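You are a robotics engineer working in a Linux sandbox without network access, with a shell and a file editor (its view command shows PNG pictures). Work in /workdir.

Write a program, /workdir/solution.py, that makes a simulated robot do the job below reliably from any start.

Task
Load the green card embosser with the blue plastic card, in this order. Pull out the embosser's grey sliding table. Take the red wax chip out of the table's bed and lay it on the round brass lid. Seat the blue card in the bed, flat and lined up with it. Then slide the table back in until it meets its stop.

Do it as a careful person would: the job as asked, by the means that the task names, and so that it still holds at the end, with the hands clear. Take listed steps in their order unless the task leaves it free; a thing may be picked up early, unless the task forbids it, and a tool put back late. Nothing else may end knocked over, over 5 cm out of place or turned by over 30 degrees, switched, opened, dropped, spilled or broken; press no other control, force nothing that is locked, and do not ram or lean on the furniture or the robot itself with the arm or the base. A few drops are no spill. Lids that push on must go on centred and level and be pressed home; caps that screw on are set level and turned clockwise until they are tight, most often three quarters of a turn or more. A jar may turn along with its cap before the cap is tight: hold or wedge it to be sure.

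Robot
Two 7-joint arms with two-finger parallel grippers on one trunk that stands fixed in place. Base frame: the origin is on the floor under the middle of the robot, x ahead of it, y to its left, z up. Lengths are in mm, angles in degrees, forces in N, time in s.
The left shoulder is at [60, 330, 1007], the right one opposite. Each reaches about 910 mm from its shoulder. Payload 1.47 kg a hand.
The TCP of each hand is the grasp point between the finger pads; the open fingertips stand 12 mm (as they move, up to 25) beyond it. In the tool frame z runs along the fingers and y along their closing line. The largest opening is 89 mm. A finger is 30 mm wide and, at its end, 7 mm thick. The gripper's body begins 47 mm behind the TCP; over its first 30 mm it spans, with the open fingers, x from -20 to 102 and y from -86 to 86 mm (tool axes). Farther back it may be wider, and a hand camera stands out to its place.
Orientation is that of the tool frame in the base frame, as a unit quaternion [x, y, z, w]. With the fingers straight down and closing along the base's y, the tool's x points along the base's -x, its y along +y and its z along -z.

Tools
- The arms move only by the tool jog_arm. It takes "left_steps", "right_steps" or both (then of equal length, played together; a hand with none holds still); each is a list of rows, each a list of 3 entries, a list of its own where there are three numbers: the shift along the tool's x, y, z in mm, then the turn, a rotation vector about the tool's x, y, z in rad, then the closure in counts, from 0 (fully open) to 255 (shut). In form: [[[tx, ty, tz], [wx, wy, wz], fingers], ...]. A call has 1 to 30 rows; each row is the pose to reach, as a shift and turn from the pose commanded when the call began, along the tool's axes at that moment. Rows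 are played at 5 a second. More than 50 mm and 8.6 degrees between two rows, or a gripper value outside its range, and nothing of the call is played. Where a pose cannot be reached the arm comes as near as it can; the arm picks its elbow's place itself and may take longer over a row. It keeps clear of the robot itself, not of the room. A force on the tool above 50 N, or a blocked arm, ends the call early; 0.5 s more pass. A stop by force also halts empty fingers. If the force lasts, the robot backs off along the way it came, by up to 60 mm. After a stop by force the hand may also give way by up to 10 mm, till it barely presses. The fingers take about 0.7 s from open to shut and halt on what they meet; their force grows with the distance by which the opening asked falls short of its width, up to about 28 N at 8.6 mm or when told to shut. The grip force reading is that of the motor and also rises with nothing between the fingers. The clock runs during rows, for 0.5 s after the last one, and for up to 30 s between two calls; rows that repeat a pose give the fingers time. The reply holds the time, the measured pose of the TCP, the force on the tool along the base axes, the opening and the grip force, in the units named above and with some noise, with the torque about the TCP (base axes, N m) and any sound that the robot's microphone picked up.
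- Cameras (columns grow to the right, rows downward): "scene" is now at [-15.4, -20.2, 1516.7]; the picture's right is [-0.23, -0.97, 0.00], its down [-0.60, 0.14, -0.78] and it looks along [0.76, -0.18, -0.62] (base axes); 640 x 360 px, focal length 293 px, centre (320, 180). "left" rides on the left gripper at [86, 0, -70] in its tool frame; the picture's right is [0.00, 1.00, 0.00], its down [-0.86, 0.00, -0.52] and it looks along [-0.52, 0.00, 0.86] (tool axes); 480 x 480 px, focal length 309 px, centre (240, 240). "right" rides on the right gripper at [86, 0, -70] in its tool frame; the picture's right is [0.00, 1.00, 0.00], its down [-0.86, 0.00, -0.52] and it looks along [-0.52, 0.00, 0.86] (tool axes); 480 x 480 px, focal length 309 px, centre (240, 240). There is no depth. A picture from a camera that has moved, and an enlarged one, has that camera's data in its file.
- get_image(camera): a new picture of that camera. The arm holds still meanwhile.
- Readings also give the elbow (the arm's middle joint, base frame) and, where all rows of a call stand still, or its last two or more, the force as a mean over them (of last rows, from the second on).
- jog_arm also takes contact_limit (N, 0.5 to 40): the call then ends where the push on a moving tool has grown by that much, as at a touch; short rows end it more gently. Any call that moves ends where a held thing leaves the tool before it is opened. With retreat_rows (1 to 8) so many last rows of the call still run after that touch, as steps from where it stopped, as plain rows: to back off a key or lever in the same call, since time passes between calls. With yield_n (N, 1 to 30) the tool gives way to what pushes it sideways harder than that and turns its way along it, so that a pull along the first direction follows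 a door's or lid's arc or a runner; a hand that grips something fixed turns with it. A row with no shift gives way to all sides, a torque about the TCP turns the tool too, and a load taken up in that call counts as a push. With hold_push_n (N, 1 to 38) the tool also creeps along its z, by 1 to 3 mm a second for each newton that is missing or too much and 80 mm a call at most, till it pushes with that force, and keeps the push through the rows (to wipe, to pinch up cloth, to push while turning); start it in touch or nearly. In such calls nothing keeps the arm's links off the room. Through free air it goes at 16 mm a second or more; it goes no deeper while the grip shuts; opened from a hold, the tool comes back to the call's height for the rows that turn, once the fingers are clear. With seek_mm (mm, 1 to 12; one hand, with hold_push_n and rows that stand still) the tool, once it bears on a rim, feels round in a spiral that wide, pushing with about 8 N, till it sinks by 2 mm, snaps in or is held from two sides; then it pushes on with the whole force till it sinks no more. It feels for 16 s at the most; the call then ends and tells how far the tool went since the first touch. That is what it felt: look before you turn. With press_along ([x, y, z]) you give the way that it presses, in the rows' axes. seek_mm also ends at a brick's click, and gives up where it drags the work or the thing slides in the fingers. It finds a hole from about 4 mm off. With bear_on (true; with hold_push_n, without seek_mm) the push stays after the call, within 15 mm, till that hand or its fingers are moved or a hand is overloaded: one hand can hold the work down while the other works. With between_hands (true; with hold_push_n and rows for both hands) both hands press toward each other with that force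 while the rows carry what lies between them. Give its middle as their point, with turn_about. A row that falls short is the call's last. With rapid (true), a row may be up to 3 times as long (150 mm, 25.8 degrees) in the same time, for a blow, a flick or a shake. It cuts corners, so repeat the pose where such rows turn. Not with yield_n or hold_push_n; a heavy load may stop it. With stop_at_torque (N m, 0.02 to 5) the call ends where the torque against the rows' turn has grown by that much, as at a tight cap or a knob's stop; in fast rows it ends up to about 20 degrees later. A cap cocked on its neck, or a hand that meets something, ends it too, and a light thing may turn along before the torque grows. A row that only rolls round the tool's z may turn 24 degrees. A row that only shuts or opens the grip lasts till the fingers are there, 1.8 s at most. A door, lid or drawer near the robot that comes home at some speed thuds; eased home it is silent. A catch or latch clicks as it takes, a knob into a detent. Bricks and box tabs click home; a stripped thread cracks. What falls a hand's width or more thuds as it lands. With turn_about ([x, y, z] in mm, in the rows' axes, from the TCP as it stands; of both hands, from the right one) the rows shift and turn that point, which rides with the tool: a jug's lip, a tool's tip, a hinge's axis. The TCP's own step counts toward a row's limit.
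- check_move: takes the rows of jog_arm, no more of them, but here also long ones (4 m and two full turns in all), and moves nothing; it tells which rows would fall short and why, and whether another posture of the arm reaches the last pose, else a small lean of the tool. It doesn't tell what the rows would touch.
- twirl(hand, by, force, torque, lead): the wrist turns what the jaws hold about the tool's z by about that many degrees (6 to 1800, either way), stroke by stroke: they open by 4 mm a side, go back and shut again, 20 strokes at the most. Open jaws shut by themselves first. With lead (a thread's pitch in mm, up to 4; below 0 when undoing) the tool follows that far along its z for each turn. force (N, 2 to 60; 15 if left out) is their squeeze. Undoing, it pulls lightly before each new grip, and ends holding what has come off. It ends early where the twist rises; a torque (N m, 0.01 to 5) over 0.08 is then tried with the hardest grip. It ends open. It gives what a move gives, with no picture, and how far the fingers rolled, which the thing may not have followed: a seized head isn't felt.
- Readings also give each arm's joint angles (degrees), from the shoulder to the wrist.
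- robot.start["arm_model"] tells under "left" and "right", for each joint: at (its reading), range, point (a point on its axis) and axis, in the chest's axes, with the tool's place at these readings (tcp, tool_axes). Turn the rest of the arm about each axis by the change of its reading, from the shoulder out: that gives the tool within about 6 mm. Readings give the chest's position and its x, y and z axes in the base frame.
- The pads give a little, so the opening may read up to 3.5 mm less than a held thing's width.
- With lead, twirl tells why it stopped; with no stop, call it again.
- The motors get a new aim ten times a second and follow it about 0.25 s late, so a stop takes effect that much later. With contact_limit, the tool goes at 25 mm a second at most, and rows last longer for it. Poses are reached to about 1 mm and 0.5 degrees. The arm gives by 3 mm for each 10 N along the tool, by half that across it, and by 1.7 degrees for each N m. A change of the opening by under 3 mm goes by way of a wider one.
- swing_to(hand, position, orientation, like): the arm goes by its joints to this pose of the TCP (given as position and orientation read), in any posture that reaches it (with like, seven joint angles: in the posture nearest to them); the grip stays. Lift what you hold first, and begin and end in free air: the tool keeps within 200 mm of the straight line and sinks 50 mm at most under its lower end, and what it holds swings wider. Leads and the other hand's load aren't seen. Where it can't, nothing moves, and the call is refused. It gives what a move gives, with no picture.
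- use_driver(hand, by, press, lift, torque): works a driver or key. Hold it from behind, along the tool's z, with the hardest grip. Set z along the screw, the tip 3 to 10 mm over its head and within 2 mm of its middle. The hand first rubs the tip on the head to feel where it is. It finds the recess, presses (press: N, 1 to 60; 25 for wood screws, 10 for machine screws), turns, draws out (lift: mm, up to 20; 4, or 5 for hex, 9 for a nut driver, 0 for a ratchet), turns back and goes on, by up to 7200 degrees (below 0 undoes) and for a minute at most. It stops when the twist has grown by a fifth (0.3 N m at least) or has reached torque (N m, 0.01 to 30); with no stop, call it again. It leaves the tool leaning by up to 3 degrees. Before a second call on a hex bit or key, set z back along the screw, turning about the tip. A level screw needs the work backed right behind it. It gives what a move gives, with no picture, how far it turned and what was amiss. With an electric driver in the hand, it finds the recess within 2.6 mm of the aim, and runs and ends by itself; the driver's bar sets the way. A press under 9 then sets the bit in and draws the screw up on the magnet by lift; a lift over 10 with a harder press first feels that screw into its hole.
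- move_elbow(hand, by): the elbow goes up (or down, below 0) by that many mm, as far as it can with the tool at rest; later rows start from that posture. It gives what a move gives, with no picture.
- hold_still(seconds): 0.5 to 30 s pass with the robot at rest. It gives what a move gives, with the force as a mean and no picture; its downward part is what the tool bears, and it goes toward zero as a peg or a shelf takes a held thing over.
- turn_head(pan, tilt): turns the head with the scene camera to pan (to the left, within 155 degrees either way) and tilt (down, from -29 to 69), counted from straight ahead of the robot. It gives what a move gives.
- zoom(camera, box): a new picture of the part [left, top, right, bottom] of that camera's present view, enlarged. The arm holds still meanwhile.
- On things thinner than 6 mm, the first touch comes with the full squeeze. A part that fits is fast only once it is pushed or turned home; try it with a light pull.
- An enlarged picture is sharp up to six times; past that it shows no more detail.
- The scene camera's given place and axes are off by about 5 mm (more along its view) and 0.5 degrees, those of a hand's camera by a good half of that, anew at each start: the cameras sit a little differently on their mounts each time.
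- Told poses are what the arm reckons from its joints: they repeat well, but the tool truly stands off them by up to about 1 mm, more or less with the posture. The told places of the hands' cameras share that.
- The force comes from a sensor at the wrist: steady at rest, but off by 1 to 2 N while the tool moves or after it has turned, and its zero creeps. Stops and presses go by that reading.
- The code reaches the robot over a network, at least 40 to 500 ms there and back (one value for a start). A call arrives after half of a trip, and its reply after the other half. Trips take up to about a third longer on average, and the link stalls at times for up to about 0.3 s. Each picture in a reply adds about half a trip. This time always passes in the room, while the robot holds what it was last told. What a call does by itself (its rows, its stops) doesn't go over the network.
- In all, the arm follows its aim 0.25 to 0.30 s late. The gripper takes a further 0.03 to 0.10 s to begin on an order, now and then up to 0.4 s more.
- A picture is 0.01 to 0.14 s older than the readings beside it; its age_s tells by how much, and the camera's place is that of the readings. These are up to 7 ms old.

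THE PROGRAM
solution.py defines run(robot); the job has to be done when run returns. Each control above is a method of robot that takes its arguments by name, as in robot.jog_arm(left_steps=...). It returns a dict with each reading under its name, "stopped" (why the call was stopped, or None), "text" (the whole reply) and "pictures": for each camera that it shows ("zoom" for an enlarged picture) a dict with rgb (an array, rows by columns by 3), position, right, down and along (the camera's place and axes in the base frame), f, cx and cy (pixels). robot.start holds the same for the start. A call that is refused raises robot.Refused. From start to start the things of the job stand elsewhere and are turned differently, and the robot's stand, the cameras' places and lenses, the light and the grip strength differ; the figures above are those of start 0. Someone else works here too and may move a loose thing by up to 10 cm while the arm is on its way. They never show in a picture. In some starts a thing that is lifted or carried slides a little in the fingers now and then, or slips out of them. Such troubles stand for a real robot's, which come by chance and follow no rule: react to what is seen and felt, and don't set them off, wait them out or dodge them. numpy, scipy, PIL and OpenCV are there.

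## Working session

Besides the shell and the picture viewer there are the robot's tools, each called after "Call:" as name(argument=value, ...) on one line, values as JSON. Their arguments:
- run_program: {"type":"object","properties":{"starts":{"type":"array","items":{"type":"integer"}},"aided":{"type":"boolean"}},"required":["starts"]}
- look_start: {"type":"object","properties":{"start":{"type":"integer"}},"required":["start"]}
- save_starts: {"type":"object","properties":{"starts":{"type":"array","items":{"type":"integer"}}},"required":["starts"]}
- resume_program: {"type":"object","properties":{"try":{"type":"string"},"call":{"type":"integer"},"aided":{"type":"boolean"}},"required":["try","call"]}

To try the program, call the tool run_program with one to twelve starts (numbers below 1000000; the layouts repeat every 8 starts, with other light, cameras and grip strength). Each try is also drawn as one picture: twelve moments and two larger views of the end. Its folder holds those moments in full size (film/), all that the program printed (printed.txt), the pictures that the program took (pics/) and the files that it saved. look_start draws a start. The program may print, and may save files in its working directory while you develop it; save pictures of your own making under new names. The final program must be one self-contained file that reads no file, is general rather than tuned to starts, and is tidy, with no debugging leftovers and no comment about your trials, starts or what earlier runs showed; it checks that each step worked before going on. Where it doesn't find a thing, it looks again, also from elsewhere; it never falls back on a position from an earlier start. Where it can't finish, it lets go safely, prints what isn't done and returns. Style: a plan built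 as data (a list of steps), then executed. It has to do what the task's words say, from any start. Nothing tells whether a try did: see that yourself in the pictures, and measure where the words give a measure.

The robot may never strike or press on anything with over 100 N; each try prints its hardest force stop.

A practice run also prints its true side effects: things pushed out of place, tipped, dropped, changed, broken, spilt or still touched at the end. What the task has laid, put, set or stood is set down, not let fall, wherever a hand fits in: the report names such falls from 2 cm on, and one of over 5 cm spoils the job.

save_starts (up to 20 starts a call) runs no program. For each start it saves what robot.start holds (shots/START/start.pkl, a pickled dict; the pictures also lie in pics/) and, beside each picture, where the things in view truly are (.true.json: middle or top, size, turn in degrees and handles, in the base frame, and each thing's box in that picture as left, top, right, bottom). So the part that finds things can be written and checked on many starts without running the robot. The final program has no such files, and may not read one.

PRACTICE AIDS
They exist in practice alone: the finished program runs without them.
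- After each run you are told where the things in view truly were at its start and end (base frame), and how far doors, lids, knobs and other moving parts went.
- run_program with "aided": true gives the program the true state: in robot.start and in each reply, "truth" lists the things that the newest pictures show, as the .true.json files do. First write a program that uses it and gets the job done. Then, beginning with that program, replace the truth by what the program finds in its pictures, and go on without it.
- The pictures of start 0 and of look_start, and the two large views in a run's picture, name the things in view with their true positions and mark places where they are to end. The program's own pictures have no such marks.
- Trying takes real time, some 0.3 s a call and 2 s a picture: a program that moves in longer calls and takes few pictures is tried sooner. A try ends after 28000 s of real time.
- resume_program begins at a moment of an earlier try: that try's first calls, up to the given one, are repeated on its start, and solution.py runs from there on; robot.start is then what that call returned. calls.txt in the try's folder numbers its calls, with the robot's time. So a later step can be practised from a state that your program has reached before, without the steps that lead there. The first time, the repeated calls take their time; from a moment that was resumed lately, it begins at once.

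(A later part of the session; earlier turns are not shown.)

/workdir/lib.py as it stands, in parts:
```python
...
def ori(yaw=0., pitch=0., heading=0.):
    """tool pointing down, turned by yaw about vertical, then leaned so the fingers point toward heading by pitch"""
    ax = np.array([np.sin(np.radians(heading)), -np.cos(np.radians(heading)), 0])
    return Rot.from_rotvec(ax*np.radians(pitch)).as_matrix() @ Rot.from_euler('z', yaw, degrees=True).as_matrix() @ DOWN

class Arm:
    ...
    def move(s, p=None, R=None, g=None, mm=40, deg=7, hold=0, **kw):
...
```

Call:
run_program(starts=[4], aided=true)

```text
start 4: the program ran to its end; ended at 28 s after 16 calls; force stops 0; side effects: none; picture: runs/002_start4/film.png
truly, at the start (base frame, mm): card embosser table middle [765.0, 120.0, 917.0], slid to 0.0 (shut 0.0, open 95.0); dye chip middle [770.0, 120.0, 930.0], turned 0.0 degrees; brass lid middle [610.0, -30.0, 905.0], turned 0.0 degrees; prepaid gift card middle [660.0, -130.0, 924.0], turned 0.0 degrees; card embosser bed top [770.0, 120.0, 924.0], turned -90.0 degrees; cork stopper middle [660.0, -130.0, 912.0], turned 0.0 degrees
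truly, at the end (base frame, mm): card embosser table middle [765.0, 120.0, 917.0], slid to 0.0 (shut 0.0, open 95.0); dye chip middle [770.0, 120.0, 930.0], turned 0.0 degrees; brass lid middle [610.0, -30.0, 905.0], turned 0.0 degrees; prepaid gift card middle [660.0, -130.0, 924.0], turned 0.0 degrees; card embosser bed top [770.0, 120.0, 924.0], turned -90.0 degrees; card embosser lever middle [769.0, 78.0, 1154.0], turned to -0.0 degrees (shut 0.0, open 60.0); cork stopper middle [660.0, -130.0, 912.0], turned 0.0 degrees; card embosser ram middle [770.0, 120.0, 1003.0], slid to 0.0 (shut 0.0, open 35.0); blank gift card middle [620.0, 360.0, 900.0], turned -86.0 degrees; jar labeller chuck middle [720.0, -350.0, 957.0], turned to 0.0 degrees (shut 0.0, open 360.0); jar labeller fork middle [806.0, -350.0, 1014.0], slid to -0.0 (shut 0.0, open 8.0); jar labeller wheel middle [795.0, -350.0, 1000.0], turned to -0.0 degrees (shut 0.0, open 360.0); jar labeller roller middle [841.0, -350.0, 1021.0], slid to 0.0 (shut 0.0, open 30.0); blank gift card middle [710.0, 360.0, 900.0], turned -86.0 degrees
truly, parts that move: card embosser table slides from 0 (shut) to 95 (open) mm: 0 at the start, 0 to 0 on the way, 0 at the end; card embosser lever turns from 0 (shut) to 60 (open) degrees: -0 at the start, -0 to -0 on the way, -0 at the end; card embosser ram slides from 0 (shut) to 35 (open) mm: 0 at the start, 0 to 0 on the way, 0 at the end; card cupboard drawer slides from 0 (shut) to 234 (open) mm: 0 at the start, 0 to 0 on the way, 0 at the end; foil press lever turns from 0 (shut) to 60 (open) degrees: -0 at the start, -0 to -0 on the way, -0 at the end; jar labeller chuck turns from 0 (shut) to 360 (open) degrees: 0 at the start, 0 to 0 on the way, 0 at the end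; jar labeller wheel turns from 0 (shut) to 360 (open) degrees: -0 at the start, -0 to -0 on the way, -0 at the end; jar labeller fork slides from 0 (shut) to 8 (open) mm: -0 at the start, -0 to -0 on the way, -0 at the end
 [63.0, 20.8, -52.7, 76.4, 16.3, 90.9, -167.7] t 5.7
clock: 5.7
left_position: [560.2, 119.5, 1100.2]
left_orientation: [0.001, 1.0, 0.002, -0.003]
left_wrist_force: [-0.5, -0.2, -0.2]
left_torque: [0.0, -0.07, 0.0]
left_gripper_width: 88.8
left_grasp_force: 0.0
left_joint angles: [63.0, 20.8, -52.7, 76.4, 16.3, 90.9, -167.7]
left_elbow: [158.0, 230.1, 1269.9]
right_position: [369.2, -131.5, 1215.4]
right_orientation: [0.0, 1.0, 0.0, 0.001]
right_wrist_force: [0.0, -0.2, 0.0]
right_torque: [0.03, 0.0, 0.0]
right_gripper_width: 88.8
right_grasp_force: 0.1
right_joint angles: [59.0, -15.7, -20.0, 90.3, -5.6, 104.3, -141.7]
right_elbow: [58.9, -365.9, 1302.0]
left joints allow a turn about the tool's z of: [10.0, -360.0]
chest position: [0.2, -0.1, 1006.8]
chest axes: [[1.0, -0.0001, 0.0], [0.0001, 1.0, 0.0001], [0.0, -0.0001, 1.0]]
head pan, tilt: [4.9, 38.0] []
left to [ 620.  120. 1020.] err [0.4 1.4 0.8] [-0.   0.1  0.2] F [-0.2, 0.2, 0.4] w 88.8 0.0 stop None q [64.1, 24.0, -52.7, 89.4, 17.7, 66.5, -170.1] t 7.2
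left to [640. 120. 970.] err [ 0.4 -0.2  0.5] [-0.   0.2  0.1] F [-0.1, -0.4, -0.2] w 88.8 0.0 stop None q [73.3, 19.1, -54.6, 113.1, 8.1, 28.0, -162.1] t 8.7
left to [ 560.  200. 1150.] err [-0.5 -0.4 -0.7] [ 0.1  0.  -0.1] F [-0.3, 0.2, 0.0] w 88.8 0.0 stop None q [59.3, 17.3, -57.3, 73.0, 14.5, 97.2, -175.0] t 11.6
left to [ 400.  300. 1200.] err [0.3 0.1 0.2] [0.1 0.  0. ] F [0.0, 0.1, 0.0] w 88.8 0.0 stop None q [66.9, -30.7, -38.7, 97.4, -19.6, 106.5, -153.4] t 14.3
right to [ 620. -100. 1100.] err [-0.2 -0.3  0.8] [-0.1 -0.1  0. ] F [0.0, -0.1, 0.0] w 88.8 0.0 stop None q [36.8, 33.5, -27.2, 51.2, 14.7, 97.9, -164.3] t 17.3
right to [ 650. -130. 1000.] err [ 0.2  0.3 -0.7] [-0.1 -0.1  0. ] F [0.0, -0.1, 0.1] w 88.8 0.0 stop None q [37.8, 33.9, -29.3, 68.7, 15.9, 81.2, -169.7] t 19.6
right to [ 650.  -80. 1080.] err [ 0.   0.4 -0.2] [-0.  -0.1  0. ] F [0.0, 0.0, -0.3] w 88.8 0.0 stop None q [-32.1, 51.9, 91.7, 78.4, -54.4, 78.3, -175.3] t 22.2
right to [ 690.  -40. 1020.] err [-32.1 -32.8  49.4] [ -7.5   3.8 -28.7] F [0.5, -0.1, 0.1] w 88.8 0.0 stop None q [-24.7, 77.0, 117.1, 75.7, -84.3, 97.6, -175.6] t 23.5
right to [ 690.  -60. 1060.] err [-38.5 -25.7  52. ] [ -7.6   3.9 -28.8] F [0.3, 0.0, -0.3] w 88.8 0.0 stop None q [-37.1, 87.5, 124.2, 95.1, -89.7, 82.6, -171.6] t 24.9
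right to [ 600. -130. 1200.] err [-19.4  42.1  21.1] [ 0.1 -8.5 -7.5] F [0.2, 0.0, -0.1] w 88.8 0.1 stop None q [12.4, 46.6, 96.9, 21.1, -84.4, 125.9, -135.9] t 28.1
```

```bash
cd /workdir; ls runs runs/002_start4 runs/002_start4/pics; cat runs/002_start4/calls.txt; head -80 runs/002_start4/printed.txt
```

```text
runs:
002_start4

runs/002_start4:
calls.txt
film
film.png
pics
printed.txt
solution.py

runs/002_start4/pics:
000_left.json
000_left.png
000_right.json
000_right.png
000_scene.json
000_scene.png
002_scene.json
002_scene.png
003_zoom.json
003_zoom.png
004_zoom.json
004_zoom.png
005_zoom.json
005_zoom.png
1 1.3 s turn_head
2 1.6 s get_image
3 2.1 s zoom
4 2.6 s zoom
5 3.0 s zoom
6 5.7 s jog_arm
7 7.2 s jog_arm
8 8.7 s jog_arm
9 11.6 s jog_arm
10 14.3 s jog_arm
11 17.3 s jog_arm
12 19.6 s jog_arm
13 22.2 s jog_arm
14 23.5 s jog_arm
15 24.9 s jog_arm
16 28.1 s jog_arm
clock: 1.3
left_position: [332.8, 206.6, 1239.8]
left_orientation: [0.0, 1.0, 0.001, -0.001]
left_wrist_force: [-0.1, -0.1, 0.0]
left_torque: [0.02, -0.01, 0.0]
left_gripper_width: 88.8
left_grasp_force: 0.0
left_joint angles: [74.0, -29.7, -28.4, 93.0, -14.9, 113.2, -137.1]
left_elbow: [55.1, 438.1, 1284.0]
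right_position: [369.1, -131.3, 1215.5]
right_orientation: [0.0, 1.0, 0.0, 0.001]
right_wrist_force: [-0.2, -0.1, 0.1]
right_torque: [0.02, -0.02, 0.0]
right_gripper_width: 88.8
right_grasp_force: 0.1
right_joint angles: [59.0, -15.7, -20.0, 90.3, -5.5, 104.3, -141.7]
right_elbow: [58.9, -365.9, 1302.0]
chest position: [0.1, -0.0, 1006.8]
chest axes: [[1.0, 0.0, 0.0], [0.0, 1.0, 0.0], [0.0, 0.0, 1.0]]
head pan, tilt: [4.9, 38.0] []
6.00 times; it has an f, cx and cy of its own {'position': array([ -13.2,    7.7, 1517. ]), 'right': array([ 0.086 , -0.9963,  0.    ]), 'down': array([-0.6137, -0.0529, -0.7878]), 'along': array([ 0.7849,  0.0677, -0.6159]), 'f': 1672.2, 'cx': 398.0, 'cy': 216.0, 'age_s': 0.045, 'rgb': (360, 640, 3)}
{'position': array([ -13.2,    7.7, 1517. ]), 'right': array([ 0.086 , -0.9963,  0.    ]), 'down': array([-0.6137, -0.0529, -0.7878]), 'along': array([ 0.7849,  0.0677, -0.6159]), 'f': 716.7, 'cx': 356.0, 'cy': 280.3, 'age_s': 0.03, 'rgb': (360, 640, 3)}
left to [ 560.  120. 1100.] err [ 0.2 -0.5  0.2] [ 0.2  0.3 -0.1] F [-0.5, -0.2, -0.2] w 88.8 0.0 stop None q [63.0, 20.8, -52.7, 76.4, 16.3, 90.9, -167.7] t 5.7
clock: 5.7
left_position: [560.2, 119.5, 1100.2]
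left_orientation: [0.001, 1.0, 0.002, -0.003]
left_wrist_force: [-0.5, -0.2, -0.2]
left_torque: [0.0, -0.07, 0.0]
left_gripper_width: 88.8
left_grasp_force: 0.0
left_joint angles: [63.0, 20.8, -52.7, 76.4, 16.3, 90.9, -167.7]
left_elbow: [158.0, 230.1, 1269.9]
right_position: [369.2, -131.5, 1215.4]
right_orientation: [0.0, 1.0, 0.0, 0.001]
right_wrist_force: [0.0, -0.2, 0.0]
right_torque: [0.03, 0.0, 0.0]
right_gripper_width: 88.8
right_grasp_force: 0.1
right_joint angles: [59.0, -15.7, -20.0, 90.3, -5.6, 104.3, -141.7]
right_elbow: [58.9, -365.9, 1302.0]
left joints allow a turn about the tool's z of: [10.0, -360.0]
chest position: [0.2, -0.1, 1006.8]
chest axes: [[1.0, -0.0001, 0.0], [0.0001, 1.0, 0.0001], [0.0, -0.0001, 1.0]]
head pan, tilt: [4.9, 38.0] []
left to [ 620.  120. 1020.] err [0.4 1.4 0.8] [-0.   0.1  0.2] F [-0.2, 0.2, 0.4] w 88.8 0.0 stop None q [64.1, 24.0, -52.7, 89.4, 17.7, 66.5, -170.1] t 7.2
left to [640. 120. 970.] err [ 0.4 -0.2  0.5] [-0.   0.2  0.1] F [-0.1, -0.4, -0.2] w 88.8 0.0 stop None q [73.3, 19.1, -54.6, 113.1, 8.1, 28.0, -162.1] t 8.7
left to [ 560.  200. 1150.] err [-0.5 -0.4 -0.7] [ 0.1  0.  -0.1] F [-0.3, 0.2, 0.0] w 88.8 0.0 stop None q [59.3, 17.3, -57.3, 73.0, 14.5, 97.2, -175.0] t 11.6
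left to [ 400.  300. 1200.] err [0.3 0.1 0.2] [0.1 0.  0. ] F [0.0, 0.1, 0.0] w 88.8 0.0 stop None q [66.9, -30.7, -38.7, 97.4, -19.6, 106.5, -153.4] t 14.3
right to [ 620. -100. 1100.] err [-0.2 -0.3  0.8] [-0.1 -0.1  0. ] F [0.0, -0.1, 0.0] w 88.8 0.0 stop None q [36.8, 33.5, -27.2, 51.2, 14.7, 97.9, -164.3] t 17.3
right to [ 650. -130. 1000.] err [ 0.2  0.3 -0.7] [-0.1 -0.1  0. ] F [0.0, -0.1, 0.1] w 88.8 0.0 stop None q [37.8, 33.9, -29.3, 68.7, 15.9, 81.2, -169.7] t 19.6
right to [ 650.  -80. 1080.] err [ 0.   0.4 -0.2] [-0.  -0.1  0. ] F [0.0, 0.0, -0.3] w 88.8 0.0 stop None q [-32.1, 51.9, 91.7, 78.4, -54.4, 78.3, -175.3] t 22.2
right to [ 690.  -40. 1020.] err [-32.1 -32.8  49.4] [ -7.5   3.8 -28.7] F [0.5, -0.1, 0.1] w 88.8 0.0 stop None q [-24.7, 77.0, 117.1, 75.7, -84.3, 97.6, -175.6] t 23.5
right to [ 690.  -60. 1060.] err [-38.5 -25.7  52. ] [ -7.6   3.9 -28.8] F [0.3, 0.0, -0.3] w 88.8 0.0 stop None q [-37.1, 87.5, 124.2, 95.1, -89.7, 82.6, -171.6] t 24.9
right to [ 600. -130. 1200.] err [-19.4  42.1  21.1] [ 0.1 -8.5 -7.5] F [0.2, 0.0, -0.1] w 88.8 0.1 stop None q [12.4, 46.6, 96.9, 21.1, -84.4, 125.9, -135.9] t 28.1
```

View /workdir/runs/002_start4/film.png

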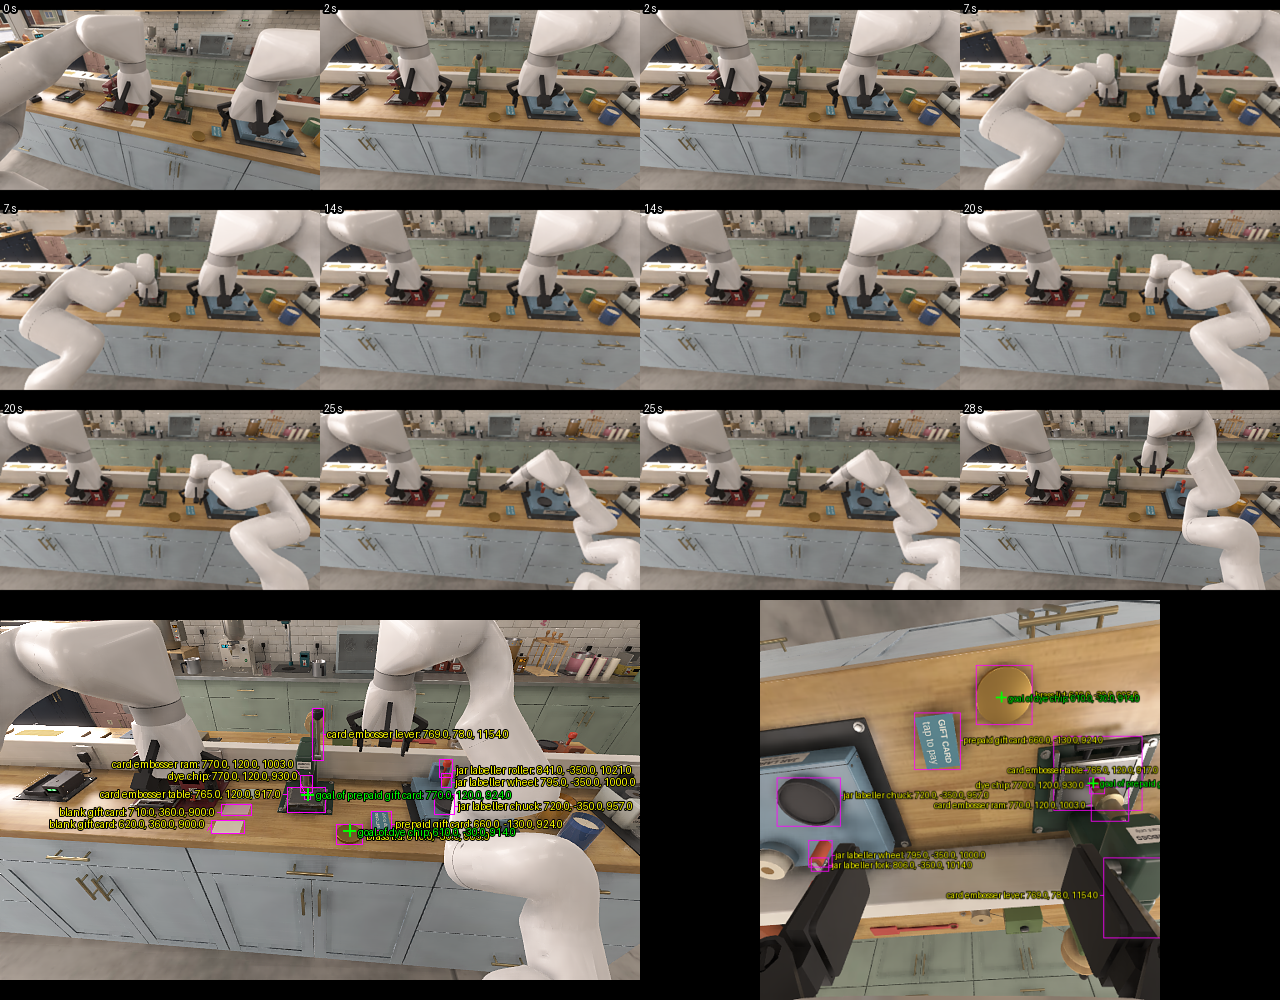

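```bash
cd /workdir; cat > mont.py <<'E'
import sys
from PIL import Image, ImageDraw
import os
cols=int(sys.argv[1]); sc=float(sys.argv[2]); fs=sys.argv[3:]
ims=[Image.open(f).convert('RGB') for f in fs]
ims=[i.resize((int(i.width*sc),int(i.height*sc)),Image.LANCZOS) for i in ims]
w=max(i.width for i in ims);h=max(i.height for i in ims)
W=Image.new('RGB',(w*cols,h*((len(ims)+cols-1)//cols)))
for k,i in enumerate(ims):
    ImageDraw.Draw(i).text((2,2),fs[k].replace('runs/','').replace('pics/',''),fill=(255,255,0))
    W.paste(i,((k%cols)*w,(k//cols)*h))
W.save('/tmp/m.png')
E
python3 mont.py 1 1.6 runs/002_start4/pics/*zoom.png
```

```text
(no output)
```

View /tmp/m.png

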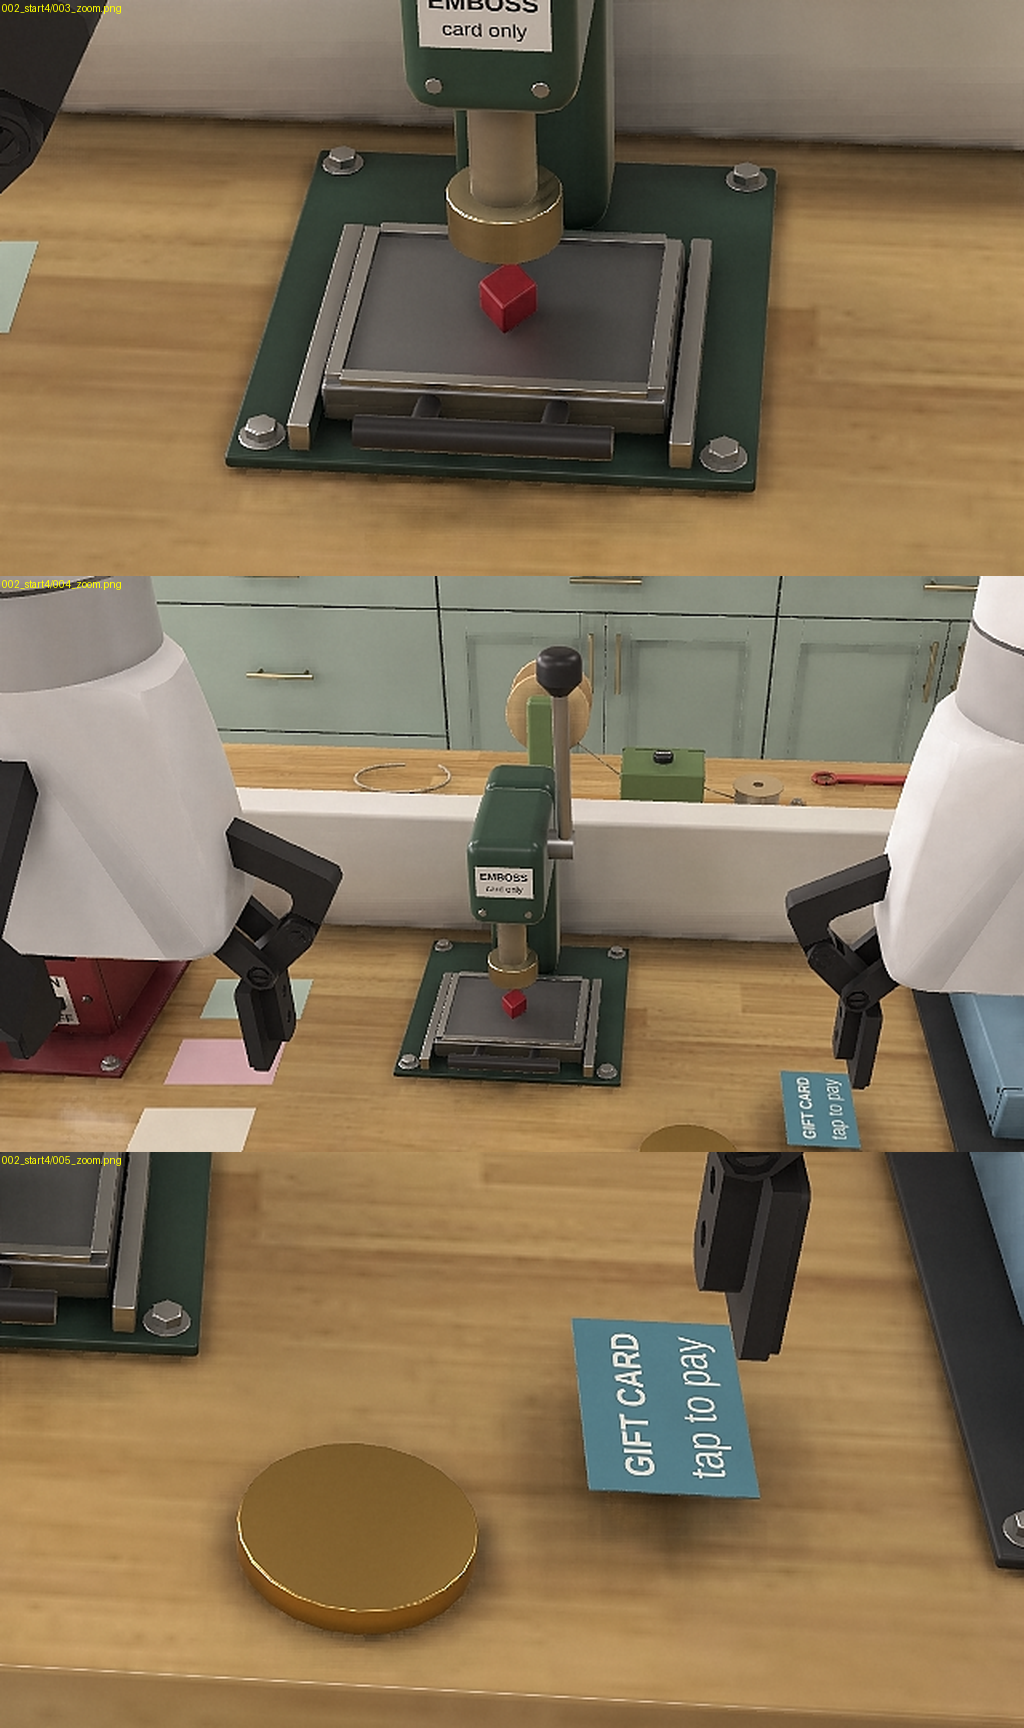

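```bash
cd /workdir; cat > ex1.py <<'E'
def run(robot):
    L, Rr = Arm(robot,'left'), Arm(robot,'right')
    def px(P, X):
        d = np.array(X)-P['position']; z = d@P['along']
        return P['cx']+P['f']*(d@P['right'])/z, P['cy']+P['f']*(d@P['down'])/z, z
    def shot(cam, X=None, size=200):
        P = robot.get_image(camera=cam)['pictures'][cam]
        if X is not None:
            u,v,z = px(P,X); h = max(40, P['f']*size/2/z)
            u=np.clip(u,h,480-h); v=np.clip(v,h,480-h)
            robot.zoom(camera=cam, box=[int(u-h),int(v-h),int(u+h),int(v+h)])
    L.move([640,120,1060], ori(0,0)); shot('left',[760,120,920],220)
    L.move([660,120,990], ori(0,10)); shot('left',[770,120,930],50)
    L.move([620,120,960], ori(0,45)); shot('left',[720,120,920],150)
    L.move([600,180,1100], ori(0,0))
    L.move([680,270,1080], ori(-80,0)); shot('left',[750,120,920],220)
    L.move([680,260,980], ori(-80,20,-80)); shot('left',[720,120,920],100)
    L.move([660,300,1080], ori(-75,40,-75)); shot('left')
    L.move([500,300,1200], ori(-40,0))
    Rr.move([620,-100,1100], ori(0,0)); shot('right',[660,-130,920],140)
    Rr.move([560,-130,950], ori(0,45)); shot('right',[660,-130,920],140)
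    Rr.move([500,-130,1100], ori(0,0))
E
cat lib.py ex1.py > solution.py
```

```text
(no output)
```

Call:
run_program(starts=[4], aided=true)

```text
start 4: the program ran to its end; ended at 33 s after 26 calls; force stops 0; side effects: none; picture: runs/003_start4/film.png
truly, at the start (base frame, mm): card embosser table middle [765.0, 120.0, 917.0], slid to 0.0 (shut 0.0, open 95.0); dye chip middle [770.0, 120.0, 930.0], turned 0.0 degrees; brass lid middle [610.0, -30.0, 905.0], turned 0.0 degrees; prepaid gift card middle [660.0, -130.0, 924.0], turned 0.0 degrees; card embosser bed top [770.0, 120.0, 924.0], turned -90.0 degrees; cork stopper middle [660.0, -130.0, 912.0], turned 0.0 degrees
truly, at the end (base frame, mm): card embosser table middle [765.0, 120.0, 917.0], slid to 0.0 (shut 0.0, open 95.0); dye chip middle [770.0, 120.0, 930.0], turned 0.0 degrees; brass lid middle [610.0, -30.0, 905.0], turned 0.0 degrees; prepaid gift card middle [660.0, -130.0, 924.0], turned 0.0 degrees; card embosser bed top [770.0, 120.0, 924.0], turned -90.0 degrees; cork stopper middle [660.0, -130.0, 912.0], turned 0.0 degrees; card embosser lever middle [769.0, 78.0, 1154.0], turned to -0.0 degrees (shut 0.0, open 60.0); jar labeller chuck middle [720.0, -350.0, 957.0], turned to 0.0 degrees (shut 0.0, open 360.0); card embosser ram middle [770.0, 120.0, 1003.0], slid to 0.0 (shut 0.0, open 35.0); jar labeller wheel middle [795.0, -350.0, 1000.0], turned to -0.0 degrees (shut 0.0, open 360.0); jar labeller fork middle [806.0, -350.0, 1014.0], slid to -0.0 (shut 0.0, open 8.0); jar labeller crank middle [686.0, -478.0, 978.0], turned to 0.0 degrees (shut 0.0, open 360.0); jar labeller roller middle [841.0, -350.0, 1021.0], slid to 0.0 (shut 0.0,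 open 30.0); blank gift card middle [620.0, 360.0, 900.0], turned -86.0 degrees; card cupboard drawer middle [686.0, 87.0, 770.0], slid to 0.0 (shut 0.0, open 234.0)
truly, parts that move: card embosser table slides from 0 (shut) to 95 (open) mm: 0 at the start, 0 to 0 on the way, 0 at the end; card embosser ram slides from 0 (shut) to 35 (open) mm: 0 at the start, 0 to 0 on the way, 0 at the end; card embosser lever turns from 0 (shut) to 60 (open) degrees: -0 at the start, -0 to -0 on the way, -0 at the end; card cupboard drawer slides from 0 (shut) to 234 (open) mm: 0 at the start, 0 to 0 on the way, 0 at the end; foil press lever turns from 0 (shut) to 60 (open) degrees: -0 at the start, -0 to -0 on the way, -0 at the end; foil press ram slides from 0 (shut) to 35 (open) mm: 0 at the start, 0 to 0 on the way, 0 at the end; foil press table slides from 0 (shut) to 95 (open) mm: 0 at the start, 0 to 0 on the way, 0 at the end; jar labeller chuck turns from 0 (shut) to 360 (open) degrees: 0 at the start, 0 to 0 on the way, 0 at the end
left to [ 640.  120. 1060.] err [-0.2 -0.9  0.8] [ 0.2  0.1 -0.1] F [-0.2, 0.3, 0.4] w 88.8 0.1 stop None q [45.7, 39.2, -48.4, 56.3, 28.2, 94.8, -173.0] t 2.8
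left to [660. 120. 990.] err [ 0.3  0.4 -0.5] [0.2 0.  0. ] F [-0.1, -0.1, -0.2] w 88.8 0.0 stop None q [56.8, 33.7, -50.3, 82.0, 24.9, 66.5, -174.4] t 5.2
left to [620. 120. 960.] err [0.  0.2 0.4] [-0.1  0.1  0.1] F [-0.2, -0.4, -0.1] w 88.8 0.0 stop None q [91.5, 20.6, -71.4, 129.7, -7.2, 2.3, -144.2] t 8.2
left to [ 600.  180. 1100.] err [-0.1 -0.4  0.2] [ 0.  -0.2  0. ] F [-0.3, 0.0, 0.0] w 88.8 0.0 stop None q [50.6, 24.2, -49.1, 71.3, 18.0, 92.0, -175.2] t 11.5
left to [ 680.  270. 1080.] err [-42.9 -47.7  11.3] [ 0.2 -0.2 43.3] F [-0.7, 0.2, 0.6] w 88.8 0.1 stop None q [-22.4, 71.3, 123.6, 58.1, -90.6, 127.9, -175.6] t 14.1
left to [680. 260. 980.] err [-36.4 -46.1  11.2] [-0.  -0.1 43.3] F [-0.3, 0.3, 0.1] w 88.8 0.0 stop None q [-43.0, 97.5, 125.4, 99.9, -98.3, 106.7, -165.7] t 16.6
left to [ 660.  300. 1080.] err [-58.6 -70.3  11. ] [ 0.1  0.  43.7] F [-0.2, -0.3, 0.1] w 88.8 0.1 stop None q [-55.0, 99.6, 132.8, 117.5, -97.6, 96.5, -156.6] t 19.1
left to [ 500.  300. 1200.] err [ -14.5 -180.2   11. ] [-0.  -0.1 43.7] F [0.1, 0.1, -0.1] w 88.8 0.0 stop None q [-18.9, 54.3, 124.2, 61.3, -66.6, 132.8, -113.3] t 22.0
right to [ 620. -100. 1100.] err [-0.1 -0.3  0.8] [-0.1 -0.1  0. ] F [0.0, -0.2, 0.0] w 88.8 0.2 stop None q [36.7, 33.6, -27.1, 51.0, 14.7, 98.0, -164.3] t 25.2
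right to [ 560. -130.  950.] err [-0.4  0.5  1.7] [0.  0.1 0. ] F [-0.5, 0.1, -0.1] w 88.8 0.1 stop None q [54.5, -2.0, -33.1, 134.4, -75.5, 16.3, -90.4] t 28.6
right to [ 500. -130. 1100.] err [ 0.5 -0.4 -0.5] [ 0.   0.2 -0.1] F [0.1, 0.1, 0.0] w 88.8 0.0 stop None q [61.9, 2.0, -38.5, 93.3, 1.3, 85.3, -156.6] t 32.5
```

```bash
cd /workdir; ls runs/003_start4/pics/*.png; python3 mont.py 3 1 $(ls runs/003_start4/pics/*.png | tail -n +4 | grep -v 018_)
```

```text
runs/003_start4/pics/000_left.png
runs/003_start4/pics/000_right.png
runs/003_start4/pics/000_scene.png
runs/003_start4/pics/002_left.png
runs/003_start4/pics/003_zoom.png
runs/003_start4/pics/006_left.png
runs/003_start4/pics/007_zoom.png
runs/003_start4/pics/009_left.png
runs/003_start4/pics/010_zoom.png
runs/003_start4/pics/014_left.png
runs/003_start4/pics/015_zoom.png
runs/003_start4/pics/018_left.png
runs/003_start4/pics/019_zoom.png
runs/003_start4/pics/021_left.png
runs/003_start4/pics/025_right.png
runs/003_start4/pics/026_zoom.png
runs/003_start4/pics/029_right.png
runs/003_start4/pics/030_zoom.png
```

View /tmp/m.png

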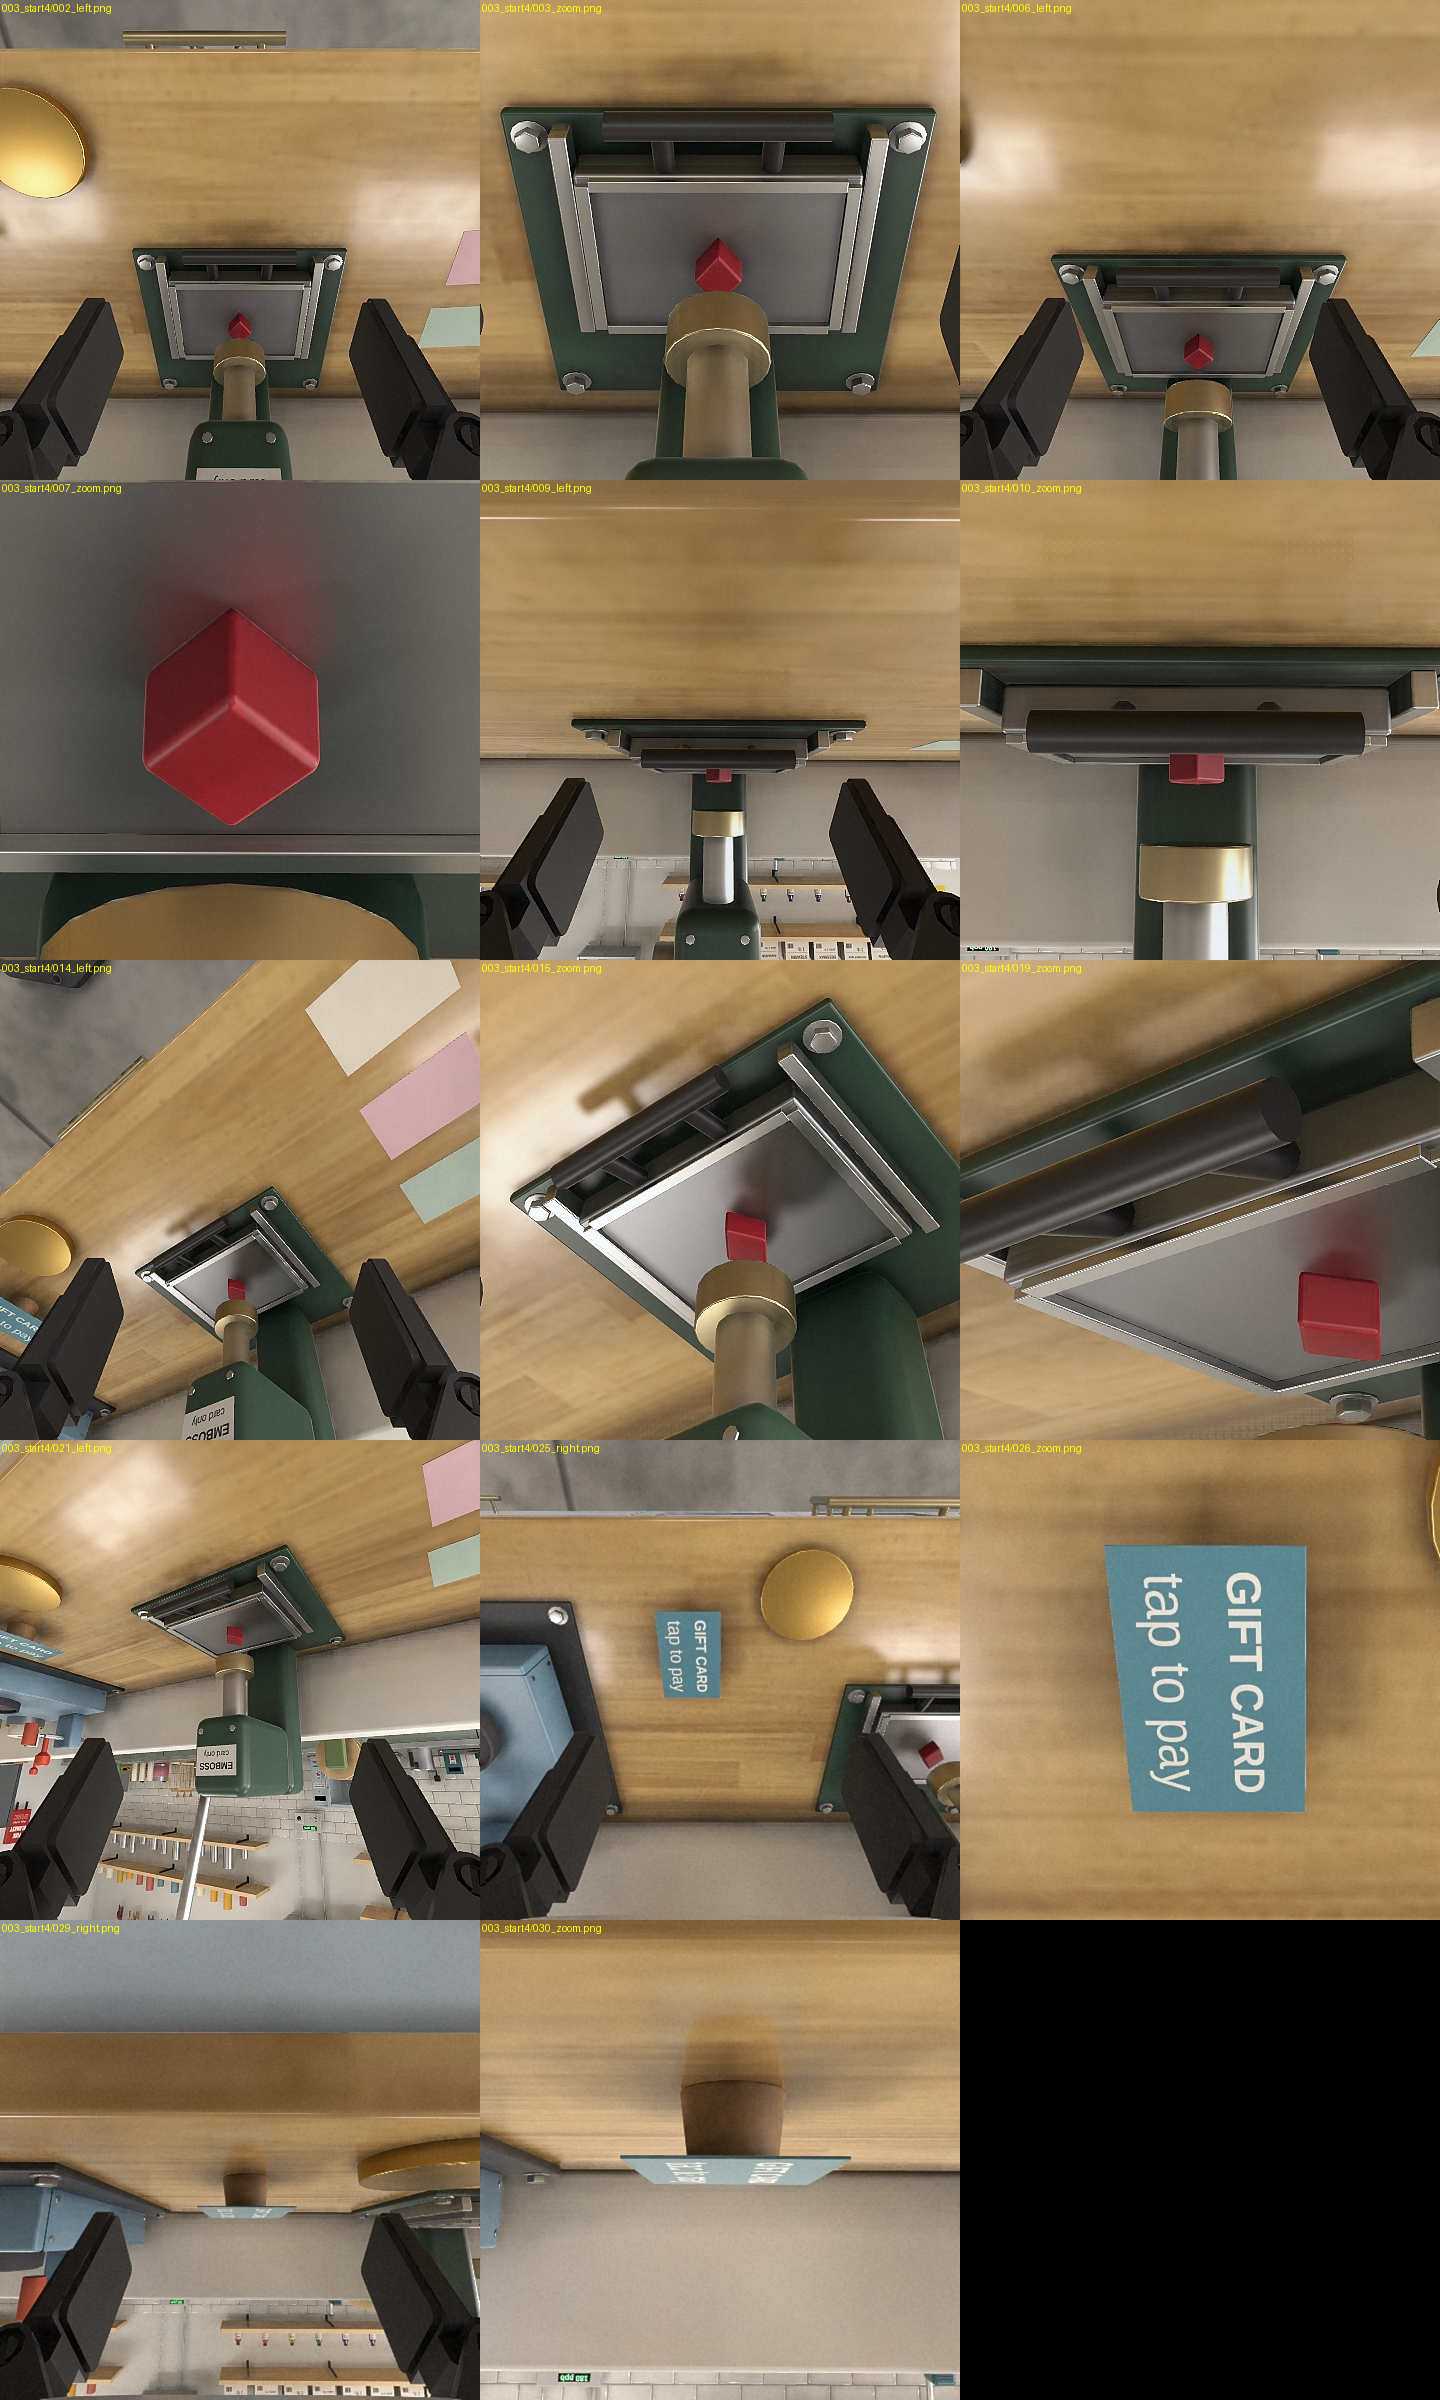

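```bash
cd /workdir; cat > vis.py <<'E'
import numpy as np, json, cv2
from PIL import Image
def load(f):
    P=json.load(open(f.replace('.png','.json')))
    for k in('position','right','down','along'): P[k]=np.array(P[k],float)
    P['rgb']=np.array(Image.open(f).convert('RGB')); return P
def proj(P,X):
    d=np.asarray(X,float)-P['position']; z=d@P['along']
    return np.stack([P['cx']+P['f']*(d@P['right'])/z,P['cy']+P['f']*(d@P['down'])/z],-1)
def ray(P,uv):
    uv=np.asarray(uv,float)
    return P['along']+(uv[...,:1]-P['cx'])/P['f']*P['right']+(uv[...,1:]-P['cy'])/P['f']*P['down']
def onz(P,uv,z):
    r=ray(P,uv); return P['position']+r*((z-P['position'][2])/r[...,2:])
def tri(obs):
    A=np.zeros((3,3));b=np.zeros(3);Ms=[]
    for P,uv in obs:
        r=ray(P,uv);r/=np.linalg.norm(r);M=np.eye(3)-np.outer(r,r);A+=M;b+=M@P['position'];Ms.append((M,P['position']))
    X=np.linalg.solve(A,b); return X.round(1),[round(float(np.linalg.norm(M@(X-p))),1) for M,p in Ms]
E
python3 - <<'E'
from vis import *
d='runs/003_start4/pics/'
a,az,b,c,cz,e,ez,g,gz=[load(d+n+'.png') for n in ['002_left','003_zoom','006_left','009_left','010_zoom','014_left','015_zoom','021_left','019_zoom']]
print('plate FL',tri([(az,(456,113)),(ez,(349,44)),(c,(386,246)),(b,(387,260))]))
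print('plate FR',tri([(az,(21,112)),(ez,(31,239)),(c,(92,245)),(b,(92,260))]))
print('plate BL',onz(az,(397,391),905),'BR',onz(az,(81,390),905))
print('bolt FL',tri([(az,(429,141)),(ez,(344,82))]))
print('screw L',tri([(a,(270,438)),(c,(265,460)),(g,(235,288)),(e,(229,415))]))
print('screw R',tri([(a,(207,438)),(c,(210,460)),(g,(204,288)),(e,(193,431))]))
print('handle L end',tri([(az,(353,126)),(cz,(404,252)),(gz,(320,148)),(ez,(242,119))]))
print('handle R end',tri([(az,(123,126)),(cz,(68,252)),(ez,(77,218))]))
print('ram low front',tri([(az,(238,291)),(cz,(236,363))]),'ram up front',tri([(az,(238,329)),(cz,(236,423))]))
print('bed FL',tri([(az,(368,193)),(ez,(307,154))]),'FR',tri([(az,(108,192)),(ez,(112,265))]),'BL',tri([(az,(349,325)),(ez,(415,272))]))
print('rail FL',tri([(az,(399,139)),(ez,(306,94))]),onz(az,(369,332),917))
s=load('runs/002_start4/pics/004_zoom.png')
for uv in [(470,850),(548,853),(470,865),(490,767),(537,668),(582,668)]:
    r=ray(s,(uv[0]/1.6,(uv[1]-576)/1.6))
    print(uv,[(s['position']+r*(x-s['position'][0])/r[0]).round(1) for x in (742,750)])
for uv in [(197,345),(243,355),(243,277),(197,282)]:
    r=ray(g,uv); print(uv,(g['position']+r*(742-g['position'][0])/r[0]).round(1))
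E
```

```text
plate FL (array([700.4, 212.6, 905.2]), [0.4, 0.6, 0.6, 0.5])
plate FR (array([699.6,  26.5, 904.5]), [0.6, 1.5, 0.6, 1.0])
plate BL [895.89302043 212.6788006  905.        ] BR [893.78882377  26.31718106 905.        ]
bolt FL (array([712.2, 202.1, 908.5]), [0.1, 0.1])
screw L (array([ 739.8,  136.5, 1038.6]), [0.7, 1.1, 2.5, 1.5])
screw R (array([ 740.6,  100.9, 1037.5]), [0.8, 2.4, 2.9, 0.4])
handle L end (array([691.9, 164.3, 926.5]), [0.1, 0.6, 0.5, 0.5])
handle R end (array([691.1,  73.9, 926.7]), [0.4, 0.7, 0.8])
ram low front (array([749.7, 118.6, 958. ]), [0.3, 0.3]) ram up front (array([748.2, 118.6, 977.1]), [0.2, 0.2])
bed FL (array([724.8, 174.2, 925.3]), [1.9, 1.9]) FR (array([723.8,  64.8, 925.4]), [1.9, 1.9]) BL (array([812.6, 174.2, 923.1]), [1.1, 1.1])
rail FL (array([706. , 187.3, 913.6]), [1.2, 1.2]) [827.40719798 186.66381594 917.        ]
(470, 850) [array([ 742. ,  148.4, 1086.8]), array([ 750. ,  149.9, 1082.3])]
(548, 853) [array([ 742. ,   89.2, 1087.1]), array([ 750. ,   90. , 1082.6])]
(470, 865) [array([ 742. ,  149.1, 1073.8]), array([ 750. ,  150.6, 1069.1])]
(490, 767) [array([ 742. ,  130.2, 1155.3]), array([ 750. ,  131.5, 1151.5])]
(537, 668) [array([ 742. ,   95. , 1229.1]), array([ 750. ,   95.9, 1226.1])]
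(582, 668) [array([ 742. ,   64.4, 1230.1]), array([ 750. ,   65. , 1227.1])]
(197, 345) [ 742.    96.9 1087.6]
(243, 355) [ 742.   146.1 1095.7]
(243, 277) [ 742.   146.5 1029.7]
(197, 282) [ 742.    93.5 1028.7]
```

```bash
cd /workdir; cat > ex1.py <<'E'
def run(robot):
    L, Rr = Arm(robot,'left'), Arm(robot,'right')
    def px(P, X):
        d = np.array(X)-P['position']; z = d@P['along']
        return P['cx']+P['f']*(d@P['right'])/z, P['cy']+P['f']*(d@P['down'])/z, z
    L.move([350,350,1200], ori(90,0)); L.move([350,400,1200], ori(170,0))
    Rr.move([450,-100,1150], ori(-90,0)); Rr.move([500,0,1150], ori(-179,0))
    robot.turn_head(pan=0,tilt=40)
    Rr.move([520,0,1100], ori(-180,-40))
    P = robot.get_image(camera='scene')['pictures']['scene']
    u,v,z = px(P,Rr.p)
    robot.zoom(camera='scene', box=[int(u-160),int(v-140),int(u+160),int(v+40)])
    for g in (0,40,70,100,150,200,225,255):
        r=Rr.move(g=g,hold=2)
        robot.zoom(camera='scene', box=[int(u-53),int(v-40),int(u+53),int(v+20)])
        robot.get_image(camera='right')
    print(r['text'])
    Rr.move([520,0,1100], ori(-90,-40),g=100)
    robot.get_image(camera='scene')
    robot.zoom(camera='scene', box=[int(u-160),int(v-140),int(u+160),int(v+40)])
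    robot.zoom(camera='scene', box=[int(u-53),int(v-40),int(u+53),int(v+20)])
    r=robot.check_move(right_steps=[[[0,0,0],[0,0,0],0],[[0,600,0],[0,0,0],0]])
    print(r)
E
cat lib.py ex1.py > solution.py
```

```text
(no output)
```

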